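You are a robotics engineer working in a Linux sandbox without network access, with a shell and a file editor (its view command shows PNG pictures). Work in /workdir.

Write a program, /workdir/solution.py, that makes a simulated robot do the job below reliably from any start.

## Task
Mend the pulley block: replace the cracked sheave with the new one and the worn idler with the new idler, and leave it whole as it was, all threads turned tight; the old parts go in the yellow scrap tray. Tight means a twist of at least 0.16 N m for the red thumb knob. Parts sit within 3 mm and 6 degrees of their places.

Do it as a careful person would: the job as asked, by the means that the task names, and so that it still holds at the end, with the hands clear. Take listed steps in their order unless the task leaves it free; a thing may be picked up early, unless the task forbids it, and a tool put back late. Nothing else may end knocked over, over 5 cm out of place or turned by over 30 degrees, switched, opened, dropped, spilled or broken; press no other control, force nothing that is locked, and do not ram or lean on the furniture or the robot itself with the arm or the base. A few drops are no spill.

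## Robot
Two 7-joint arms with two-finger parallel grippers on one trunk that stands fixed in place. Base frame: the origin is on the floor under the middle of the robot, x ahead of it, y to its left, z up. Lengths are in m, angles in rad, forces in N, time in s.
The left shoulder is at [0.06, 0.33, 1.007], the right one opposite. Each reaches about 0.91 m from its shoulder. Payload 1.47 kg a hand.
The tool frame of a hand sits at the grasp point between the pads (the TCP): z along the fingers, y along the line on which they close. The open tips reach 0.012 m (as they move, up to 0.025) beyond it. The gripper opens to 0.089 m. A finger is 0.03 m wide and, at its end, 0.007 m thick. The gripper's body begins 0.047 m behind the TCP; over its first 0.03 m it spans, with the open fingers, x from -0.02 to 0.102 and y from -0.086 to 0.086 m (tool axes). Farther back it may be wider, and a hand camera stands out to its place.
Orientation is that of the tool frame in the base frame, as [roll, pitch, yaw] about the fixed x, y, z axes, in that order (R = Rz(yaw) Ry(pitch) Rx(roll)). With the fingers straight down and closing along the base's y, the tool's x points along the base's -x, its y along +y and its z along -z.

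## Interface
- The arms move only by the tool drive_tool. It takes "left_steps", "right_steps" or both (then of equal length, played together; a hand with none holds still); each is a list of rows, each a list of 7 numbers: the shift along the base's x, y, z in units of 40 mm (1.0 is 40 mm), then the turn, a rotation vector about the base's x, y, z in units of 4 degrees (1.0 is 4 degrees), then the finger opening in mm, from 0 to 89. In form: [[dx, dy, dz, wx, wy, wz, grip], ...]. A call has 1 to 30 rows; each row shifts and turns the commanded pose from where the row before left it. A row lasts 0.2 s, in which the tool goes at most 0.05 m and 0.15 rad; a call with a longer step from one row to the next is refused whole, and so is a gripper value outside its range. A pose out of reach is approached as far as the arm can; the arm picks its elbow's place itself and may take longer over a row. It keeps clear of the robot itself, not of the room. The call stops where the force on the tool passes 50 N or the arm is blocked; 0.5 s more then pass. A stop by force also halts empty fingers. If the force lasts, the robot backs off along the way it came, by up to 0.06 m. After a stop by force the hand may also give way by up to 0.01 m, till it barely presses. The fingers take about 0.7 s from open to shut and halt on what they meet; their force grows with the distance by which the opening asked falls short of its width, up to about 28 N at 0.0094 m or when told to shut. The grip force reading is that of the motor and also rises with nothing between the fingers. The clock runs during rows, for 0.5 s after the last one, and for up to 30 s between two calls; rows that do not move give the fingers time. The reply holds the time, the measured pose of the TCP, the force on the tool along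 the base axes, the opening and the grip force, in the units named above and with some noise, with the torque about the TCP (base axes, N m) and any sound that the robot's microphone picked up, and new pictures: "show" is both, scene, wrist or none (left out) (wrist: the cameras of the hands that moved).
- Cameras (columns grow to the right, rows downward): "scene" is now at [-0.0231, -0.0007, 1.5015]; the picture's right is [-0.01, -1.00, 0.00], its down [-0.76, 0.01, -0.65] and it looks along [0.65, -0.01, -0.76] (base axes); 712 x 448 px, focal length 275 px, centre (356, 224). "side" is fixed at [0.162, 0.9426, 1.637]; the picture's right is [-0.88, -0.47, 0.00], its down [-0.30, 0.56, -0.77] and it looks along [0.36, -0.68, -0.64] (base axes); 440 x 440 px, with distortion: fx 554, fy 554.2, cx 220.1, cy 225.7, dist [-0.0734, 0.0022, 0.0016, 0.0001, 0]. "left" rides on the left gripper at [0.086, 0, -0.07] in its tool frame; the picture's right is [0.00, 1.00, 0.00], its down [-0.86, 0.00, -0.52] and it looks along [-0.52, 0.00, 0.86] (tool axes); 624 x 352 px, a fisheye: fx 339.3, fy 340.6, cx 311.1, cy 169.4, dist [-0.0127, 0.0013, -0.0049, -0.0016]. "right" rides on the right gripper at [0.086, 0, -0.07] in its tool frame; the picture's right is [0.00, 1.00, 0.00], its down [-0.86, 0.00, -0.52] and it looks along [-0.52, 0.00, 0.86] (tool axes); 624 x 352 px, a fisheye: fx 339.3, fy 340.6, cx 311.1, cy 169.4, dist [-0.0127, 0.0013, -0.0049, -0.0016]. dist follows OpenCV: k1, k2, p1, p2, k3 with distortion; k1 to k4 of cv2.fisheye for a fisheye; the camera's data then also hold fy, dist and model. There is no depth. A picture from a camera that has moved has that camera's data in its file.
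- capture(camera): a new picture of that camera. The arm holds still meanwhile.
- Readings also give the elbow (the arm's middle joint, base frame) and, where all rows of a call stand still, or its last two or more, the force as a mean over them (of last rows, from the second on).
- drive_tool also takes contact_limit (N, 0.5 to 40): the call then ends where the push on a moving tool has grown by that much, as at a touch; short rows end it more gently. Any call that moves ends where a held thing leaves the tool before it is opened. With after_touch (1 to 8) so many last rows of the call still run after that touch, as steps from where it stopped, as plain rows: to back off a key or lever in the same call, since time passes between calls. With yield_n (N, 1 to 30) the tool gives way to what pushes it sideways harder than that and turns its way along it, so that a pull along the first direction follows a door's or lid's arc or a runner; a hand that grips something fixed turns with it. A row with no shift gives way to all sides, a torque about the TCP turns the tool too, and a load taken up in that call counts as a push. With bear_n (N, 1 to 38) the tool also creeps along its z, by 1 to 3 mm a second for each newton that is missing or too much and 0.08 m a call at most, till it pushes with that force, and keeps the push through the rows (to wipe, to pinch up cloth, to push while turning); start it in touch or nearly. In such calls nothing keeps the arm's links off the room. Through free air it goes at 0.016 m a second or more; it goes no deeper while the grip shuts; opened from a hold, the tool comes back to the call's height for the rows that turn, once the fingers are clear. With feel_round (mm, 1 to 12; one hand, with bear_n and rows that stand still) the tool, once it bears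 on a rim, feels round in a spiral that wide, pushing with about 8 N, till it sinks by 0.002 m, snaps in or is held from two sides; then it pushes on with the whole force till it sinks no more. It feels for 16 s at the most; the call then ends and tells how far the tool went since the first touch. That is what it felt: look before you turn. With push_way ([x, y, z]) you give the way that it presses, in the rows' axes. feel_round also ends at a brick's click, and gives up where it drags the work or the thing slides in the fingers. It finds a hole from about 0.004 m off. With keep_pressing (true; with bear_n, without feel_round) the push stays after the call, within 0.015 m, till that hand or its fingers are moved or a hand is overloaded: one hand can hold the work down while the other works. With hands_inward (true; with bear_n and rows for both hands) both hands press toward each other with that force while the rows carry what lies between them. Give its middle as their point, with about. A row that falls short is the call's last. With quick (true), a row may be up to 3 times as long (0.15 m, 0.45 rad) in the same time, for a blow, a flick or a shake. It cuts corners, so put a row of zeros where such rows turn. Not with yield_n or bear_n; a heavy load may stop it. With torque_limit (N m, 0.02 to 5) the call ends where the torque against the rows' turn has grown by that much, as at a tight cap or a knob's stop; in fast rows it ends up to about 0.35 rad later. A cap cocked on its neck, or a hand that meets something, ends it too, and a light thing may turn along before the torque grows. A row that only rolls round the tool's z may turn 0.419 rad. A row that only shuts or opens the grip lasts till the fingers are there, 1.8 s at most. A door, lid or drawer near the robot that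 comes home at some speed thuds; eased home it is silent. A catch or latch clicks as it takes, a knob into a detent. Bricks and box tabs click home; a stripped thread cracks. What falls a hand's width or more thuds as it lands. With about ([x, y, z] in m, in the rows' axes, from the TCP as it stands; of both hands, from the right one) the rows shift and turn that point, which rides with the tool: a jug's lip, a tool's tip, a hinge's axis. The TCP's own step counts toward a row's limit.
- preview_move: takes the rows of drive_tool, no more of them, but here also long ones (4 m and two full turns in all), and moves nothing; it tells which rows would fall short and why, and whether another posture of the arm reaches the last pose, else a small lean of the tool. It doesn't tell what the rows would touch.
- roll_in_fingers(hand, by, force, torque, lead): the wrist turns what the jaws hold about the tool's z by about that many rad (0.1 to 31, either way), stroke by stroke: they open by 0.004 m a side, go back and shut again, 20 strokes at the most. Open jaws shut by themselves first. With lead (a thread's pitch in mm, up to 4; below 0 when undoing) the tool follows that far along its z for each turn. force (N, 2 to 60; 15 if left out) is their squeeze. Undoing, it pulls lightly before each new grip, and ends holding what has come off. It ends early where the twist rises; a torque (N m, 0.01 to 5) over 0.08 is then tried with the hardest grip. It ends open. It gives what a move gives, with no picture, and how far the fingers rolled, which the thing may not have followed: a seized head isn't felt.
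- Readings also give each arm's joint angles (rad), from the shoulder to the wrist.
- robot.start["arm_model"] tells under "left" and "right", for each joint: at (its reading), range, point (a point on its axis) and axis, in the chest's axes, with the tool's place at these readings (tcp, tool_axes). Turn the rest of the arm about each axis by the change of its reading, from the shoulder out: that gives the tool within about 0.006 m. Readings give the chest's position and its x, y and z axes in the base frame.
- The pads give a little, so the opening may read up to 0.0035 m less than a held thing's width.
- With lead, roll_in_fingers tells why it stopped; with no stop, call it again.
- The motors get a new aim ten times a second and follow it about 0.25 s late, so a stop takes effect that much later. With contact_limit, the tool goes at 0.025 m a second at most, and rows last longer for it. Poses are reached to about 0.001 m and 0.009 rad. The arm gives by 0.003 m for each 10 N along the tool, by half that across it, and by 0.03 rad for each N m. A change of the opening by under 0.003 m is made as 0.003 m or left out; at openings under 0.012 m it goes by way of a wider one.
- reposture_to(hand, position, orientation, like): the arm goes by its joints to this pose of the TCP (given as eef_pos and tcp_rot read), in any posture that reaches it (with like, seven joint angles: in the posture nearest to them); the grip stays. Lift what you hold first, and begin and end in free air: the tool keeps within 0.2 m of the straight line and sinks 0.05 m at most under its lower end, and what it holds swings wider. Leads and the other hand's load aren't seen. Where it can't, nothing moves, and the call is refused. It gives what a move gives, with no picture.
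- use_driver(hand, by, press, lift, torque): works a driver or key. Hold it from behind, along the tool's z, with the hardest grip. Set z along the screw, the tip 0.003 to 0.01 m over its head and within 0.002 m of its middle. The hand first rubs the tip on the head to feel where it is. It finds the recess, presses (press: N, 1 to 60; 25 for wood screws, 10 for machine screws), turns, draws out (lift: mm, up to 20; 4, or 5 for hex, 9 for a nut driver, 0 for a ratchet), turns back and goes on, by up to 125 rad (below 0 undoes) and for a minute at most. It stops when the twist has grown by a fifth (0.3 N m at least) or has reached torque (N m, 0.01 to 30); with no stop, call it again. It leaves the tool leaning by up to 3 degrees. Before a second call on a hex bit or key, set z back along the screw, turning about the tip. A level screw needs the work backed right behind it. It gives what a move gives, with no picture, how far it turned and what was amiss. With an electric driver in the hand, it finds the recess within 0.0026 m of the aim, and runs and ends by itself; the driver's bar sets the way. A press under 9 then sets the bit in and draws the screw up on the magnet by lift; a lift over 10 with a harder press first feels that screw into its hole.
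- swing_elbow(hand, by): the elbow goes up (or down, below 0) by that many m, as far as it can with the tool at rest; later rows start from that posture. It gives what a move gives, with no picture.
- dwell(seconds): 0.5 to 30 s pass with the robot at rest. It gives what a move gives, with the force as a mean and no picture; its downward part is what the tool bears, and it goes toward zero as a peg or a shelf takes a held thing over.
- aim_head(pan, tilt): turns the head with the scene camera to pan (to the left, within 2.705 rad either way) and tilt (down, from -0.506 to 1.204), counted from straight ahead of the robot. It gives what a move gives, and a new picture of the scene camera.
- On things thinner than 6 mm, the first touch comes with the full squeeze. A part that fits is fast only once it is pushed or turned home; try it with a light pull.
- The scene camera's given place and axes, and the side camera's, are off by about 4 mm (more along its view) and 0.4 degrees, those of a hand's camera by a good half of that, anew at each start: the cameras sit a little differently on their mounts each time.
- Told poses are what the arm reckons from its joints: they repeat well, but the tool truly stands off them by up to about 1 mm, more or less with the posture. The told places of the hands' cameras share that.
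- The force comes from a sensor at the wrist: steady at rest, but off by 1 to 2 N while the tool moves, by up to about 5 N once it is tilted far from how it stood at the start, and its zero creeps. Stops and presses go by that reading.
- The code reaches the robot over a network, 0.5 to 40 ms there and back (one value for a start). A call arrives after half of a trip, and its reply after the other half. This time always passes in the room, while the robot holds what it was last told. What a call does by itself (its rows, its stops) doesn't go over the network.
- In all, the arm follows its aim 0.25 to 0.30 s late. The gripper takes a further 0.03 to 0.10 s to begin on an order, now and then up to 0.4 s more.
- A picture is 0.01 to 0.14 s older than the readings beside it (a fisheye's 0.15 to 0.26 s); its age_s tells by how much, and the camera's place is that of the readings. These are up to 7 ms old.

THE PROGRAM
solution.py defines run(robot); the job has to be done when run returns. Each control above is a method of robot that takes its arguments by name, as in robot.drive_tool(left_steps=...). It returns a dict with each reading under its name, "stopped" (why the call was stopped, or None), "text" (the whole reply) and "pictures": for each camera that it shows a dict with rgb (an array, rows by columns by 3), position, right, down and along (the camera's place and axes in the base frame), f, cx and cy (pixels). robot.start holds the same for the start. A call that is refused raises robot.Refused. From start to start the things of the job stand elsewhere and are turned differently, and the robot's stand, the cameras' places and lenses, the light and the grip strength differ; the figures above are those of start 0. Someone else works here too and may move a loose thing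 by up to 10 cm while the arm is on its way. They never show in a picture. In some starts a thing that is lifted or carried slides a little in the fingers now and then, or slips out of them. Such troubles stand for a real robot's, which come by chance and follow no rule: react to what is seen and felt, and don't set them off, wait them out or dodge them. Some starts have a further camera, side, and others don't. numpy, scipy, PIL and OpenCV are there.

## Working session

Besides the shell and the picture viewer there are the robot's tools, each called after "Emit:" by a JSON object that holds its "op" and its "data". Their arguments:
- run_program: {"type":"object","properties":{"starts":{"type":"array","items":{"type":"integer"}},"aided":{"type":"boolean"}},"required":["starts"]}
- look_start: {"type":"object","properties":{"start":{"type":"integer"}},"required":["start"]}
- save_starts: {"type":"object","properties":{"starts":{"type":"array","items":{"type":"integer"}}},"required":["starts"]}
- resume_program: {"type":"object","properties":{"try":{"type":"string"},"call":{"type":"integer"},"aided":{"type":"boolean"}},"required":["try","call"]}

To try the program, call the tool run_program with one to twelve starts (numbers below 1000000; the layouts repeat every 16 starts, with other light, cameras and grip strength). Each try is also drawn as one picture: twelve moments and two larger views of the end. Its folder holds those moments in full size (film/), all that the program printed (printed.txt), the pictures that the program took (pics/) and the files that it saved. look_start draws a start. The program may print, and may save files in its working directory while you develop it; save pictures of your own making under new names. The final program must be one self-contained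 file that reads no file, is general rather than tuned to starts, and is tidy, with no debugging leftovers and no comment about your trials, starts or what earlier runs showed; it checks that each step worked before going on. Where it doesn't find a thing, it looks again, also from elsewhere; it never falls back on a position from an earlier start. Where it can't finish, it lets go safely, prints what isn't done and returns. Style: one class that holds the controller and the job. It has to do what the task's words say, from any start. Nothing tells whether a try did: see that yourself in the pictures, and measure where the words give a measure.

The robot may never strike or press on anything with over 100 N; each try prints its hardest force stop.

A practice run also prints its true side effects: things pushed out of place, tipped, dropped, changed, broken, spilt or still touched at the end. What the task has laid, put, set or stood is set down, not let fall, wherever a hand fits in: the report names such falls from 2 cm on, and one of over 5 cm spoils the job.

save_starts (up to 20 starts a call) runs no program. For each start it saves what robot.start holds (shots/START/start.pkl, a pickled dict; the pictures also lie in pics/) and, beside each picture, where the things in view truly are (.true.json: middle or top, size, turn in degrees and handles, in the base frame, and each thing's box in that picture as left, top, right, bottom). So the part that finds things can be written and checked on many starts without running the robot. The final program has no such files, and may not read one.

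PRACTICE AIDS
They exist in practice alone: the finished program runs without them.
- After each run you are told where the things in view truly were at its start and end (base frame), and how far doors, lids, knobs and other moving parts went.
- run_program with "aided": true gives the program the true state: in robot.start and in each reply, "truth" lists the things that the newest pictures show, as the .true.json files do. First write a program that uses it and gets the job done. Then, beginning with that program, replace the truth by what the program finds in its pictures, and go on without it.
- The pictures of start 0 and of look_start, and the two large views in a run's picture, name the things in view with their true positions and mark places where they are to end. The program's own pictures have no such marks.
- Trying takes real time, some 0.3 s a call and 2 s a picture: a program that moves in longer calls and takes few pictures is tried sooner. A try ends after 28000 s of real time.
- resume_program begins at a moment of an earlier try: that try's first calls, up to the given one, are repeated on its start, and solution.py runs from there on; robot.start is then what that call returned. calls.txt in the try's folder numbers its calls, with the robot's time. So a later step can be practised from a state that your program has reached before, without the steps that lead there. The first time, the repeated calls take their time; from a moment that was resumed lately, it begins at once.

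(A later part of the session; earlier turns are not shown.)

Emit:
{"op": "run_program", "data": {"starts": [1,15,0,2,4,5], "aided": true}}

```text
start 1: the program ran to its end; ended at 784 s after 539 calls; force stops 0; side effects: none; picture: runs/013_start1/film.png
truly, at the start (base frame, m): new sheave middle [0.549, 0.248, 0.781], turned -125.0 degrees; new idler middle [0.437, 0.234, 0.781], turned 47.0 degrees; cable keeper middle [0.52, 0.07, 0.806], turned -90.0 degrees; cover bar middle [0.52, 0.07, 0.83], turned -90.0 degrees; red thumb knob middle [0.52, 0.117, 0.845], turned -90.0 degrees; red thumb knob middle [0.52, 0.023, 0.845], turned -90.0 degrees; cracked sheave middle [0.52, 0.117, 0.806], turned -90.0 degrees; worn idler middle [0.52, 0.023, 0.806], turned -90.0 degrees; scrap top [0.51, -0.19, 0.776], turned -90.0 degrees; yellow scrap tray middle [0.51, -0.19, 0.784], turned -90.0 degrees; pulley bracket middle [0.52, 0.07, 0.809], turned -90.0 degrees; pulley board middle [0.55, 0.07, 0.766], turned -90.0 degrees
truly, at the end (base frame, m): new sheave middle [0.52, 0.116, 0.806], turned -155.0 degrees; new idler middle [0.52, 0.022, 0.806], turned 97.0 degrees; cable keeper middle [0.52, 0.069, 0.806], turned -90.0 degrees; cover bar middle [0.519, 0.069, 0.83], turned -90.0 degrees; red thumb knob middle [0.52, 0.116, 0.845], turned -77.0 degrees; red thumb knob middle [0.52, 0.022, 0.845], turned 176.0 degrees; cracked sheave middle [0.511, -0.22, 0.785], turned -80.0 degrees; worn idler middle [0.509, -0.16, 0.785], turned -79.0 degrees; scrap top [0.51, -0.19, 0.776], turned -90.0 degrees; yellow scrap tray middle [0.51, -0.19, 0.784], turned -90.0 degrees
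The pulley block is mended.

start 15: the program ran to its end; ended at 801 s after 544 calls; force stops 0; side effects: none; picture: runs/013_start15/film.png
truly, at the start (base frame, m): new sheave middle [0.543, 0.244, 0.781], turned 36.0 degrees; new idler middle [0.424, -0.044, 0.781], turned 98.0 degrees; cable keeper middle [0.52, -0.03, 0.806], turned -90.0 degrees; cover bar middle [0.52, -0.03, 0.83], turned -90.0 degrees; red thumb knob middle [0.52, 0.017, 0.845], turned -90.0 degrees; red thumb knob middle [0.52, -0.077, 0.845], turned -90.0 degrees; cracked sheave middle [0.52, 0.017, 0.806], turned -90.0 degrees; worn idler middle [0.52, -0.077, 0.806], turned -90.0 degrees; scrap top [0.51, -0.29, 0.776], turned -90.0 degrees; pulley bracket middle [0.52, -0.03, 0.809], turned -90.0 degrees; yellow scrap tray middle [0.51, -0.29, 0.784], turned -90.0 degrees; pulley board middle [0.55, -0.03, 0.766], turned -90.0 degrees
truly, at the end (base frame, m): new sheave middle [0.52, 0.016, 0.806], turned 6.0 degrees; new idler middle [0.519, -0.077, 0.806], turned 38.0 degrees; cable keeper middle [0.52, -0.03, 0.806], turned -90.0 degrees; cover bar middle [0.519, -0.029, 0.83], turned -90.0 degrees; red thumb knob middle [0.52, 0.017, 0.845], turned 102.0 degrees; red thumb knob middle [0.519, -0.077, 0.845], turned -98.0 degrees; cracked sheave middle [0.51, -0.32, 0.785], turned -90.0 degrees; worn idler middle [0.509, -0.26, 0.785], turned -61.0 degrees; scrap top [0.51, -0.29, 0.776], turned -90.0 degrees; yellow scrap tray middle [0.51, -0.29, 0.784], turned -90.0 degrees
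truly, parts that move: check scale tare button slides from 0 (shut) to 2 (open) mm: -0 at the start, -0 to -0 on the way, -0 at the end
The pulley block is mended.

start 0: the program ran to its end; ended at 806 s after 540 calls; force stops 0; side effects: none; picture: runs/013_start0/film.png
truly, at the start (base frame, m): new sheave middle [0.63, 0.38, 0.781], turned -170.0 degrees; new idler middle [0.683, 0.277, 0.781], turned 21.0 degrees; cable keeper middle [0.62, 0.07, 0.806], turned -90.0 degrees; cover bar middle [0.62, 0.07, 0.83], turned -90.0 degrees; red thumb knob middle [0.62, 0.117, 0.845], turned -90.0 degrees; red thumb knob middle [0.62, 0.023, 0.845], turned -90.0 degrees; cracked sheave middle [0.62, 0.117, 0.806], turned -90.0 degrees; worn idler middle [0.62, 0.023, 0.806], turned -90.0 degrees; scrap top [0.61, -0.19, 0.776], turned -90.0 degrees; yellow scrap tray middle [0.61, -0.19, 0.784], turned -90.0 degrees; pulley bracket middle [0.62, 0.07, 0.809], turned -90.0 degrees; pulley board middle [0.65, 0.07, 0.766], turned -90.0 degrees
truly, at the end (base frame, m): new sheave middle [0.62, 0.117, 0.806], turned 160.0 degrees; new idler middle [0.62, 0.023, 0.806], turned 71.0 degrees; cable keeper middle [0.62, 0.07, 0.806], turned -91.0 degrees; cover bar middle [0.62, 0.07, 0.83], turned -90.0 degrees; red thumb knob middle [0.62, 0.117, 0.845], turned -146.0 degrees; red thumb knob middle [0.62, 0.023, 0.845], turned -147.0 degrees; cracked sheave middle [0.61, -0.222, 0.785], turned -66.0 degrees; worn idler middle [0.609, -0.161, 0.785], turned -80.0 degrees; scrap top [0.61, -0.19, 0.776], turned -90.0 degrees
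truly, parts that move: check scale tare button slides from 0 (shut) to 2 (open) mm: -0 at the start, -0 to -0 on the way, -0 at the end
The pulley block is mended.

start 2: the program ran to its end; ended at 1190 s after 956 calls; force stops 0; side effects: none; picture: runs/013_start2/film.png
truly, at the start (base frame, m): new sheave middle [0.545, 0.147, 0.781], turned 99.0 degrees; new idler middle [0.564, 0.289, 0.781], turned -132.0 degrees; cable keeper middle [0.62, -0.03, 0.806], turned -90.0 degrees; cover bar middle [0.62, -0.03, 0.83], turned -90.0 degrees; red thumb knob middle [0.62, 0.017, 0.845], turned -90.0 degrees; red thumb knob middle [0.62, -0.077, 0.845], turned -90.0 degrees; cracked sheave middle [0.62, 0.017, 0.806], turned -90.0 degrees; worn idler middle [0.62, -0.077, 0.806], turned -90.0 degrees; scrap top [0.61, -0.29, 0.776], turned -90.0 degrees; yellow scrap tray middle [0.61, -0.29, 0.784], turned -90.0 degrees; pulley bracket middle [0.62, -0.03, 0.809], turned -90.0 degrees; pulley board middle [0.65, -0.03, 0.766], turned -90.0 degrees
truly, at the end (base frame, m): new sheave middle [0.618, 0.016, 0.806], turned 67.0 degrees; new idler middle [0.618, -0.078, 0.806], turned -86.0 degrees; cable keeper middle [0.618, -0.031, 0.806], turned -91.0 degrees; cover bar middle [0.618, -0.03, 0.83], turned -91.0 degrees; red thumb knob middle [0.618, 0.016, 0.845], turned 99.0 degrees; red thumb knob middle [0.618, -0.078, 0.845], turned -62.0 degrees; cracked sheave middle [0.61, -0.32, 0.785], turned -89.0 degrees; worn idler middle [0.608, -0.26, 0.785], turned -69.0 degrees; scrap top [0.61, -0.29, 0.776], turned -90.0 degrees
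truly, parts that move: check scale tare button slides from 0 (shut) to 2 (open) mm: -0 at the start, -0 to -0 on the way, -0 at the end
The pulley block is mended.

start 4: the program ran to its end; ended at 426 s after 280 calls; force stops 0; side effects: none; picture: runs/013_start4/film.png
truly, at the start (base frame, m): new sheave middle [0.549, 0.074, 0.781], turned -45.0 degrees; new idler middle [0.526, 0.218, 0.781], turned -156.0 degrees; cable keeper middle [0.62, -0.08, 0.806], turned -90.0 degrees; cover bar middle [0.62, -0.08, 0.83], turned -90.0 degrees; red thumb knob middle [0.62, -0.033, 0.845], turned -90.0 degrees; red thumb knob middle [0.62, -0.127, 0.845], turned -90.0 degrees; cracked sheave middle [0.62, -0.033, 0.806], turned -90.0 degrees; worn idler middle [0.62, -0.127, 0.806], turned -90.0 degrees; scrap top [0.61, -0.34, 0.776], turned -90.0 degrees; yellow scrap tray middle [0.61, -0.34, 0.784], turned -90.0 degrees; pulley bracket middle [0.62, -0.08, 0.809], turned -90.0 degrees; pulley board middle [0.65, -0.08, 0.766], turned -90.0 degrees
truly, at the end (base frame, m): brass spacer middle [0.621, -0.033, 0.791], turned -90.0 degrees; brass spacer middle [0.619, 0.072, 0.777], turned -97.0 degrees; new sheave middle [0.549, 0.074, 0.781], turned -45.0 degrees; new idler middle [0.569, 0.143, 0.781], turned -86.0 degrees; cable keeper middle [0.62, -0.08, 0.806], turned -90.0 degrees; cover bar middle [0.603, -0.218, 0.776], turned 180.0 degrees; red thumb knob middle [0.718, -0.218, 0.782], turned 31.0 degrees; red thumb knob middle [0.731, -0.298, 0.782], turned 42.0 degrees; cracked sheave middle [0.611, -0.371, 0.785], turned -90.0 degrees; worn idler middle [0.608, -0.311, 0.785], turned -70.0 degrees; scrap top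 [0.61, -0.34, 0.776], turned -90.0 degrees; yellow scrap tray middle [0.61, -0.34, 0.784], turned -90.0 degrees
truly, parts that move: check scale tare button slides from 0 (shut) to 2 (open) mm: -0 at the start, -0 to -0 on the way, -0 at the end
Stopped: the left hand cannot get to [ 0.6 -0.1  0.9]. Not done: knob, knob, bar, spacer, spacer, new sheave, new idler.

start 5: the program ran to its end; ended at 822 s after 571 calls; force stops 0; side effects: none; picture: runs/013_start5/film.png
truly, at the start (base frame, m): new sheave middle [0.622, 0.129, 0.781], turned -143.0 degrees; brass spacer middle [0.62, -0.077, 0.791], turned -90.0 degrees; new idler middle [0.561, 0.26, 0.781], turned -108.0 degrees; cable keeper middle [0.62, -0.03, 0.806], turned -90.0 degrees; cover bar middle [0.62, -0.03, 0.83], turned -90.0 degrees; red thumb knob middle [0.62, 0.017, 0.845], turned -90.0 degrees; red thumb knob middle [0.62, -0.077, 0.845], turned -90.0 degrees; cracked sheave middle [0.62, 0.017, 0.806], turned -90.0 degrees; worn idler middle [0.62, -0.077, 0.806], turned -90.0 degrees; scrap top [0.61, -0.29, 0.776], turned -90.0 degrees; yellow scrap tray middle [0.61, -0.29, 0.784], turned -90.0 degrees; pulley bracket middle [0.62, -0.03, 0.809], turned -90.0 degrees; pulley board middle [0.65, -0.03, 0.766], turned -90.0 degrees
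truly, at the end (base frame, m): new sheave middle [0.619, 0.015, 0.806], turned -173.0 degrees; brass spacer middle [0.619, -0.078, 0.791], turned -90.0 degrees; new idler middle [0.619, -0.078, 0.806], turned -57.0 degrees; cable keeper middle [0.619, -0.031, 0.806], turned -90.0 degrees; cover bar middle [0.619, -0.031, 0.83], turned -91.0 degrees; red thumb knob middle [0.619, 0.016, 0.845], turned 103.0 degrees; red thumb knob middle [0.619, -0.078, 0.845], turned -97.0 degrees; cracked sheave middle [0.61, -0.322, 0.785], turned -89.0 degrees; worn idler middle [0.608, -0.26, 0.785], turned -69.0 degrees; scrap top [0.61, -0.29, 0.776], turned -90.0 degrees
truly, parts that move: check scale tare button slides from 0 (shut) to 2 (open) mm: -0 at the start, -0 to -0 on the way, -0 at the end
The pulley block is mended.
```

```bash
cd /workdir; grep -h "> tighten" runs/013_*/log.txt | cut -c1-70 | tr '\n' ';'; echo; tail -22 runs/013_start4/log.txt | cut -c1-190
```

```text
  > tighten True Tz 0.29 zero 0.01 raised 0.1;  > tighten True Tz 0.31 zero 0.01 raised 0.0;  > tighten True Tz 0.29 zero -0.01 raised 0.0;  > tighten True Tz 0.3 zero 0.01 raised 0.0;  > tighten True Tz 0.28 zero -0.01 raised 0.0;  > tighten True Tz 0.29 zero 0.0 raised 0.0;  > tighten True Tz 0.54 zero -0.02 raised 0.0;  > tighten True Tz 0.29 zero 0.01 raised 0.0;  > tighten True Tz 0.27 zero -0.02 raised 0.0;  > tighten True Tz 0.32 zero 0.01 raised 0.0;
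    #270 t411 l n6 d[ 16.8 -64.4  -0.8] w17 g0 -> [603.2 -61.8 900.5] F [ 0.   0.4 -0.6] Tz 0.0 W45.6 J [ 3.1 -1.3 -1.6 -0.2] left hand out of reach, approached as far as the arm can: row 1 
    #271 t411 l n6 d[ 16.9 -64.1  -0.2] w17 g0 -> [603.1 -61.9 900.6] F [ 0.3  0.6 -0.8] Tz -0.01 W45.6 J [ 3.1 -1.3 -1.6 -0.2] left hand out of reach, approached as far as the arm can: row 
    #272 t412 l n6 d[ 17.  -64.   -0.3] w17 g0 -> [603.1 -61.9 900.6] F [ 0.1  0.6 -0.5] Tz -0.01 W45.6 J [ 3.1 -1.3 -1.6 -0.2] left hand out of reach, approached as far as the arm can: row 
  !! fit Unfinished('the left hand cannot get to [ 0.6 -0.1  0.9]')
  !! transfer Unfinished('the left hand cannot get to [ 0.6 -0.1  0.9]')
  lift_off left new idler t412
  park new idler t412
  > parking_spot [-51.9 221.9] turn -0 yaw 100
    #273 t415 l n12 d[-34.6 205.   -0.3] w-3 g0 -> [568.4 143.5 900.2] F [ 0.4  0.  -0.8] Tz -0.01 W45.6 J [ 2.4 -1.2 -1.5 -0.4] 
    #274 look left carry
  > measure_slide new idler at [568.3 142.8 873.8] rpy[ 0.  0. 70.] ERR [ 0.3 -0.2  0.8] tyaw 4.0 tilt 1 score 0.78 off [-1.8  0.  26.4]
  > locate spacer at [618.9  72.2 772.3] rpy[ 0.   0.  -0.1] ERR [-0.1  0.2  0.3] tyaw -7.0 tilt 0 score 0.78
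  > locate new sheave at [549.3  73.4 772.3] rpy[0. 0. 0.] ERR [ 0.3 -0.6  0.3] tyaw 45.0 tilt 0 score 0.91
    #275 t417 l n5 d[  0.1  -0.4 -67.5] w0 g0 -> [568.5 142.9 832.7] F [ 0.5  0.1 -0.8] Tz -0.01 W45.6 J [ 2.3 -1.3 -1.6 -0.3] 
    #276 t418 l n6 d[  0.   0. -26.] w0 g0 con=3.0 -> [568.8 143.2 806.9] F [ 0.2  0.3 -0.8] Tz 0.0 W45.6 J [ 2.3 -1.3 -1.6 -0.3] 
    #277 t420 l n8 d[  0.   0. -16.] w0 g0 con=3.0 -> [569.  143.3 799.1] F [-0.1  0.3  0. ] Tz 0.01 W45.6 J [ 2.3 -1.4 -1.6 -0.3] stopped in row 6 (left hand): the force on the tool changed
  release loose t420
    #278 t421 l n1 d[0. 0. 0.] w0 g57 -> [569.  143.3 799.2] F [ 0.3  0.2 -0.4] Tz 0.0 W56.8 J [ 2.3 -1.4 -1.6 -0.3] 
    #279 t422 l n4 d[  0.    0.  101.1] w0 g57 -> [567.8 143.3 900.4] F [ 0.1  0.2 -0.4] Tz 0.0 W56.8 J [ 2.3 -1.2 -1.5 -0.4] 
  > set_down True
    #280 t426 l n13 d[-277.8  316.7  146.6] w-0 g57 -> [ 289.7  460.  1046.2] F [ 0.   0.  -0.5] Tz 0.0 W56.8 J [ 1.2 -1.5 -0.7 -0.8] 
END t 425.5
```

```bash
cd /workdir && cat > dev/brief.sh <<'E'
# brief.sh RUNDIR : one line per transfer with its events
awk '/^== /{printf "\n%s %s %s %s %s:",$3,$4,$5,$6,$7} /!! (pick|park|fit|scrap|unscrew|transfer)/{printf " !%s:%s",$2,substr($3,1,7)} /^  search/{printf " search"} /^  park/{printf " park"} /^  unfold/{printf " unf"} /> probe/{printf "."} /> (thread_on|start_knob|set_down|close_in|tighten) False/{printf " %s-F",$2} /^END/{printf "\n%s\n",$0}' runs/$1/log.txt
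E
for s in 2 5 1; do sh dev/brief.sh 013_start$s | tr '\n' '|'; echo; echo; done
```

```text
 unf unf|knob board t56  : park|knob board t167  : park|bar board t280  : park|spacer board t304  : park|spacer board t325  : park|old idler tray t344 : search|old sheave tray t370 :|new idler pin t393 : search unf search......... thread_on-F......... thread_on-F park|new sheave pin t594 : search........... thread_on-F........... thread_on-F park................|spacer pin t880  : unf|spacer pin t910  :|bar pin t931  :|knob pin t952  : unf..|knob pin t1066  : unf..|END t 1190.3|

 unf unf|knob board t54  : park|knob board t170  : park|bar board t281  : park|spacer board t303  : park|spacer board t324  : park|old idler tray t343 : search|old sheave tray t368 :|new idler pin t391 : search unf......... thread_on-F|new sheave pin t493 : search|spacer pin t525  : unf|spacer pin t553  :|bar pin t575  :|knob pin t599  :..|knob pin t705  :..|END t 822.2|

 unf unf|knob board t54  : park|knob board t167  : unf park|bar board t276  : park|spacer board t299  : park|spacer board t318  : park|old idler tray t336 : search unf|old sheave tray t372 :|new idler pin t397 : search|new sheave pin t428 : search.....|spacer pin t483  : unf|spacer pin t511  :|bar pin t532  :|knob pin t552  :..|knob pin t670  :..|END t 784.0|
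```

```bash
cd /workdir; ls; wc -l dev/p*.py
```

```text
__pycache__
dev
dev_v1
pics
runs
shots
solution.py
start0
   57 dev/p0_head.py
  188 dev/p1_arm.py
  176 dev/p2_vision.py
  105 dev/p3_find.py
  186 dev/p4_plan.py
  229 dev/p5_look.py
  159 dev/p6_hand.py
  162 dev/p7_fit.py
   98 dev/p8_job.py
 1360 total
```

```bash
cd /workdir; cat dev/p0_head.py dev/p1_arm.py
```

```text
"""Mend the pulley block: strip it, scrap the old wheels, fit the new ones and close it again.

Lengths are in m and angles in rad. A pose is [x, y, z of the underside, roll, pitch, yaw].
"""
from itertools import combinations, product
from types import SimpleNamespace

import cv2
import numpy as np
from scipy.optimize import least_squares
from scipy.spatial.transform import Rotation


class Unfinished(Exception):
    """A step could not be done."""


class Slipped(Exception):
    """The part has left the fingers."""


class PulleyMender:
    HANDS = ('left', 'right')
    # Half length along x, half length along y (equal for round things), height, colour.
    KINDS = {
        'board': (0.140, 0.350, 0.000, None),
        'plate': (0.055, 0.100, 0.014, None),
        'block': (0.055, 0.100, 0.014, None),
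        'tray': (0.075, 0.075, 0.025, 'yellow'),
        'bar': (0.017, 0.082, 0.008, None),
        'knob': (0.017, 0.017, 0.021, 'red'),
        'spacer': (0.010, 0.010, 0.011, 'yellow'),
        'keeper': (0.011, 0.011, 0.040, None),
        'pin': (0.008, 0.008, 0.074, None),
        'new sheave': (0.029, 0.029, 0.018, 'blue'),
        'new idler': (0.023, 0.023, 0.018, 'green'),
        'old sheave': (0.029, 0.029, 0.018, None),
        'old idler': (0.023, 0.023, 0.018, None),
    }
    # Middle and spread of the hue in degrees, and least saturation.
    COLOURS = {'red': (355, 20, 0.4), 'yellow': (44, 20, 0.5), 'green': (130, 40, 0.35), 'blue': (220, 22, 0.45)}
    # The turn after which a thing that is not round looks the same again.
    PERIODS = {'plate': np.pi, 'bar': np.pi, 'tray': np.pi / 2, 'knob': 2 * np.pi / 5}
    # Heights over the board at which the parts sit in the whole block.
    SEATS = {'sheave': 0.025, 'idler': 0.025, 'spacer': 0.043, 'bar': 0.054, 'knob': 0.063}
    TRAY_FLOOR = 0.004
    BOARD_THICKNESS = 0.012
    PIN_OFFSET = 0.047
    PIN_TOP = 0.074
    KNOB_TOP = 0.084
    STROKE = 4 * 2 * np.pi / 5
    STROKE_LEAD = 0.001
    TIGHT = 0.27
    CAMERA_MOUNT = np.array([0.086, 0.0, -0.07])
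    # How far a hand camera may be off: place, turn, focal length, centre, distortion.
    LENS_SLACK = np.array([0.003] * 3 + [0.006] * 3 + [0.012, 0.003, 0.003, 0.015])

    def __init__(self, robot):
        self.robot = robot
        self.readings = dict(robot.start)
        self.lens = {hand: np.zeros(10) for hand in self.HANDS}
        self.jaws = {hand: 0.089 for hand in self.HANDS}
        self.shoulder, self.wrist_sign, self.middle_yaw = {}, {}, {}
        chest, axes = np.array(self.readings['chest position']), np.array(self.readings['chest axes'])
        for hand in self.HANDS:
            arm = robot.start['arm_model'][hand]
            self.shoulder[hand] = chest + np.array(arm['point'][0]) @ axes
            self.wrist_sign[hand] = np.sign(arm['axis'][6][2])
            self.middle_yaw[hand] = 3.0 * self.wrist_sign[hand]
        self.board = self.plate = self.tray = None
        self.parts = []
        self.held = self.busy = None

    # ------------------------------------------------------------------ readings

    def position(self, hand):
        return np.array(self.readings[hand + '_eef_pos'])

    def rotation(self, hand):
        return Rotation.from_euler('xyz', self.readings[hand + '_tcp_rot']).as_matrix()

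    def width(self, hand):
        return self.readings[hand + '_grip_width']

    def force(self, hand):
        return np.array(self.readings[hand + '_force'])

    def twist(self, hand):
        return self.readings[hand + '_ft_torque'][2]

    def joints(self, hand):
        return self.readings[hand + '_joint angles']

    def free_yaw(self, hand):
        """The yaw at which the wrist would now be in the middle of its range."""
        closing = self.rotation(hand)[:, 1]
        middle = np.arctan2(-closing[0], closing[1]) - self.wrist_sign[hand] * self.joints(hand)[6]
        return self.middle_yaw[hand] + self.wrap(middle - self.middle_yaw[hand])

    def yaw(self, hand):
        """The hand's yaw, counted through the wrist's whole range."""
        return self.free_yaw(hand) + self.wrist_sign[hand] * self.joints(hand)[6]

    def lean(self, hand):
        return np.arcsin(self.rotation(hand)[2, 0])

    @staticmethod
    def wrap(angle, period=2 * np.pi):
        return (angle + period / 2) % period - period / 2

    @staticmethod
    def attitude(yaw, lean=0.0):
        """Tool axes with the fingers down, leaning towards the camera's side."""
        angles = np.stack(np.broadcast_arrays(lean, yaw), -1)
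        return Rotation.from_euler('yz', angles).as_matrix() * [-1, 1, -1]

    @staticmethod
    def finger_reach(opening):
        """How far the fingertips stand out beyond the TCP."""
        return np.interp(opening, [0, 0.010, 0.020, 0.034, 0.046, 0.058, 0.070, 0.089],
                         [0.0244, 0.0251, 0.0253, 0.0247, 0.0232, 0.0214, 0.0187, 0.0121])

    # ------------------------------------------------------------------ motion

    def drive(self, hand, steps, still=0, **limits):
        """Play steps of (shift, turn), then some still rows. Tells whether the arm was stopped."""
        grip = float(1000 * self.jaws[hand])
        rows = [[*map(float, np.r_[shift, np.degrees(turn)] / ([0.04] * 3 + [4] * 3)), grip] for shift, turn in steps]
        rows += [[0.0] * 6 + [grip]] * still
        for first in range(0, len(rows), 30):
            self.readings.update(self.robot.drive_tool(**{hand + '_steps': rows[first:first + 30]}, **limits))
            if self.held and self.held.hand == hand and self.width(hand) < self.held.width - 0.008:
                raise Slipped
            if self.readings['stopped']:
                return True
        return False

    def pace(self):
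        """The way to go in one row: less with a part in hand."""
        return 0.024 if self.held else 0.04

    def go(self, hand, place=None, yaw=None, lean=None, tolerance=0.003, still=1):
        """Move through free air until the measured pose is the one asked for."""
        place = self.position(hand) if place is None else np.array(place)
        yaw = self.yaw(hand) if yaw is None else yaw
        lean = round(self.lean(hand), 1) if lean is None else lean
        for _ in range(4):
            start = np.r_[self.position(hand), self.yaw(hand), self.lean(hand)]
            change = np.r_[place, yaw, lean] - start
            rolling = np.linalg.norm(change[:3]) < 0.01 and abs(lean) + abs(start[4]) < 0.03
            if rolling and abs(change[3]) > 0.5:
                self.roll(hand, change[3])
                continue
            count = int(np.ceil(max(np.linalg.norm(change[:3]) / self.pace(), np.hypot(*change[3:]) / 0.13, 0.01)))
            shares = np.arange(1, count + 1) / count
            if count > 1:
                shares = np.r_[shares[:-1], 1 - 0.35 / count, 1]
            path = start + np.r_[0, shares][:, None] * change
            turns = self.attitude(path[:, 3], path[:, 4])
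            turns[0] = self.rotation(hand)
            turns = Rotation.from_matrix(turns[1:] @ turns[:-1].transpose(0, 2, 1)).as_rotvec()
            self.drive(hand, zip(np.diff(path[:, :3], axis=0), turns), still)
            miss = np.linalg.norm(self.position(hand) - place)
            if max(miss, 0.1 * abs(self.yaw(hand) - yaw), 0.1 * abs(self.lean(hand) - lean)) < tolerance:
                return
        if miss > 0.004:
            raise Unfinished(f'the {hand} hand cannot get to {np.round(place, 3)}')

    def centre(self, hand, place, tolerance=0.0005):
        """Take up what is left of the level distance to a place, without turning the hand."""
        for _ in range(5):
            miss = place[:2] - self.position(hand)[:2]
            if np.linalg.norm(miss) < tolerance:
                return
            self.shift(hand, [*miss, 0])

    def roll(self, hand, angle, pivot=None, rise=0.0, step=0.41, still=0, **limits):
        """Turn the upright hand about a vertical axis, the TCP's own unless a pivot is given."""
        count = int(np.ceil(abs(angle) / step))
        arm = np.zeros(2) if pivot is None else self.position(hand)[:2] - pivot[:2]
        circle = np.diff(complex(*arm) * np.exp(1j * np.linspace(0, angle, count + 1)))
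        steps = [([z.real, z.imag, rise / count], [0, 0, angle / count]) for z in circle]
        return self.drive(hand, steps, still, **limits)

    def shift(self, hand, by, step=0.03, still=0, **limits):
        """Shift the hand from where it was last sent."""
        count = int(np.ceil(max(np.linalg.norm(by) / step, 0.01)))
        return self.drive(hand, [(np.array(by) / count, np.zeros(3))] * count, still, **limits)

    def lower(self, hand, depth, limit=3.0, step=0.002):
        """Go down by at most depth; tells whether the hand touched something."""
        return self.shift(hand, [0, 0, -depth], step, contact_limit=limit)

    def set_jaws(self, hand, opening):
        self.jaws[hand] = min(opening, 0.089)
        self.drive(hand, [], still=1)

    def travel_height(self):
        """Height of the TCP at which the fingers and their load clear the block."""
        return self.plate[2] + 0.128

    def rise(self, hand, height):
        if self.position(hand)[2] < height - 0.003:
            self.go(hand, [*self.position(hand)[:2], height], still=0)

    def travel(self, hand, place, yaw, lean=0.0, above=0.0):
        """Bring a hand over a place, going clear of everything, with the other arm out of the way."""
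        self.rest(self.HANDS[hand == self.HANDS[0]])
        self.busy = hand
        self.rise(hand, self.travel_height())
        if not self.held and self.joints(hand)[1] < 0 and np.linalg.norm((place[:3] - self.shoulder[hand])[:2]) > 0.5:
            self.unfold(hand, yaw)
        turn = yaw - self.yaw(hand)
        spare = abs(turn) - 0.13 * np.linalg.norm(place[:2] - self.position(hand)[:2]) / self.pace()
        if spare > 0.5 and abs(self.lean(hand)) < 0.03:
            self.roll(hand, np.sign(turn) * spare)
        self.go(hand, [*place[:2], self.travel_height() + above], yaw, lean, still=2)

    def unfold(self, hand, yaw):
        """Bring the upper arm forward: tipped back, its first joint cannot turn far enough across the bench."""
        self.rest(hand)
        shoulder = self.shoulder[hand]
        wrist = np.clip(self.wrist_sign[hand] * (yaw - self.middle_yaw[hand]), -2.2, 2.2)
        tool = Rotation.from_matrix(self.attitude(self.middle_yaw[hand] + self.wrist_sign[hand] * wrist))
        self.readings.update(self.robot.reposture_to(
            hand=hand, position=(shoulder + [0.45, -0.23 * np.sign(shoulder[1]), 0.01]).tolist(),
            orientation=tool.as_euler('xyz').tolist(), like=[1.1, 0.3, -0.7, 1.6, 0.2, 1.3, float(wrist)]))

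    def rest(self, hand):
        """Draw an arm back to its own side."""
        shoulder = self.shoulder[hand]
        place = shoulder + [0.23, 0.13 * np.sign(shoulder[1]), 0.04]
        if np.linalg.norm(self.position(hand) - place) > 0.03:
            if self.plate is not None:
                self.rise(hand, self.travel_height())
            self.go(hand, place, lean=0.0, tolerance=0.02, still=0)

    def reach_left(self, hand, places, tools):
        """How much farther the arm could stretch at these poses of the TCP."""
        fingers = tools[..., 2]
        arm = self.shoulder[hand] - (places - 0.247 * fingers)
        along = (arm * fingers).sum(-1)
        across = np.sqrt(np.maximum((arm * arm).sum(-1) - along ** 2, 0))
        return 0.64 - np.hypot(along, across - 0.076)
```

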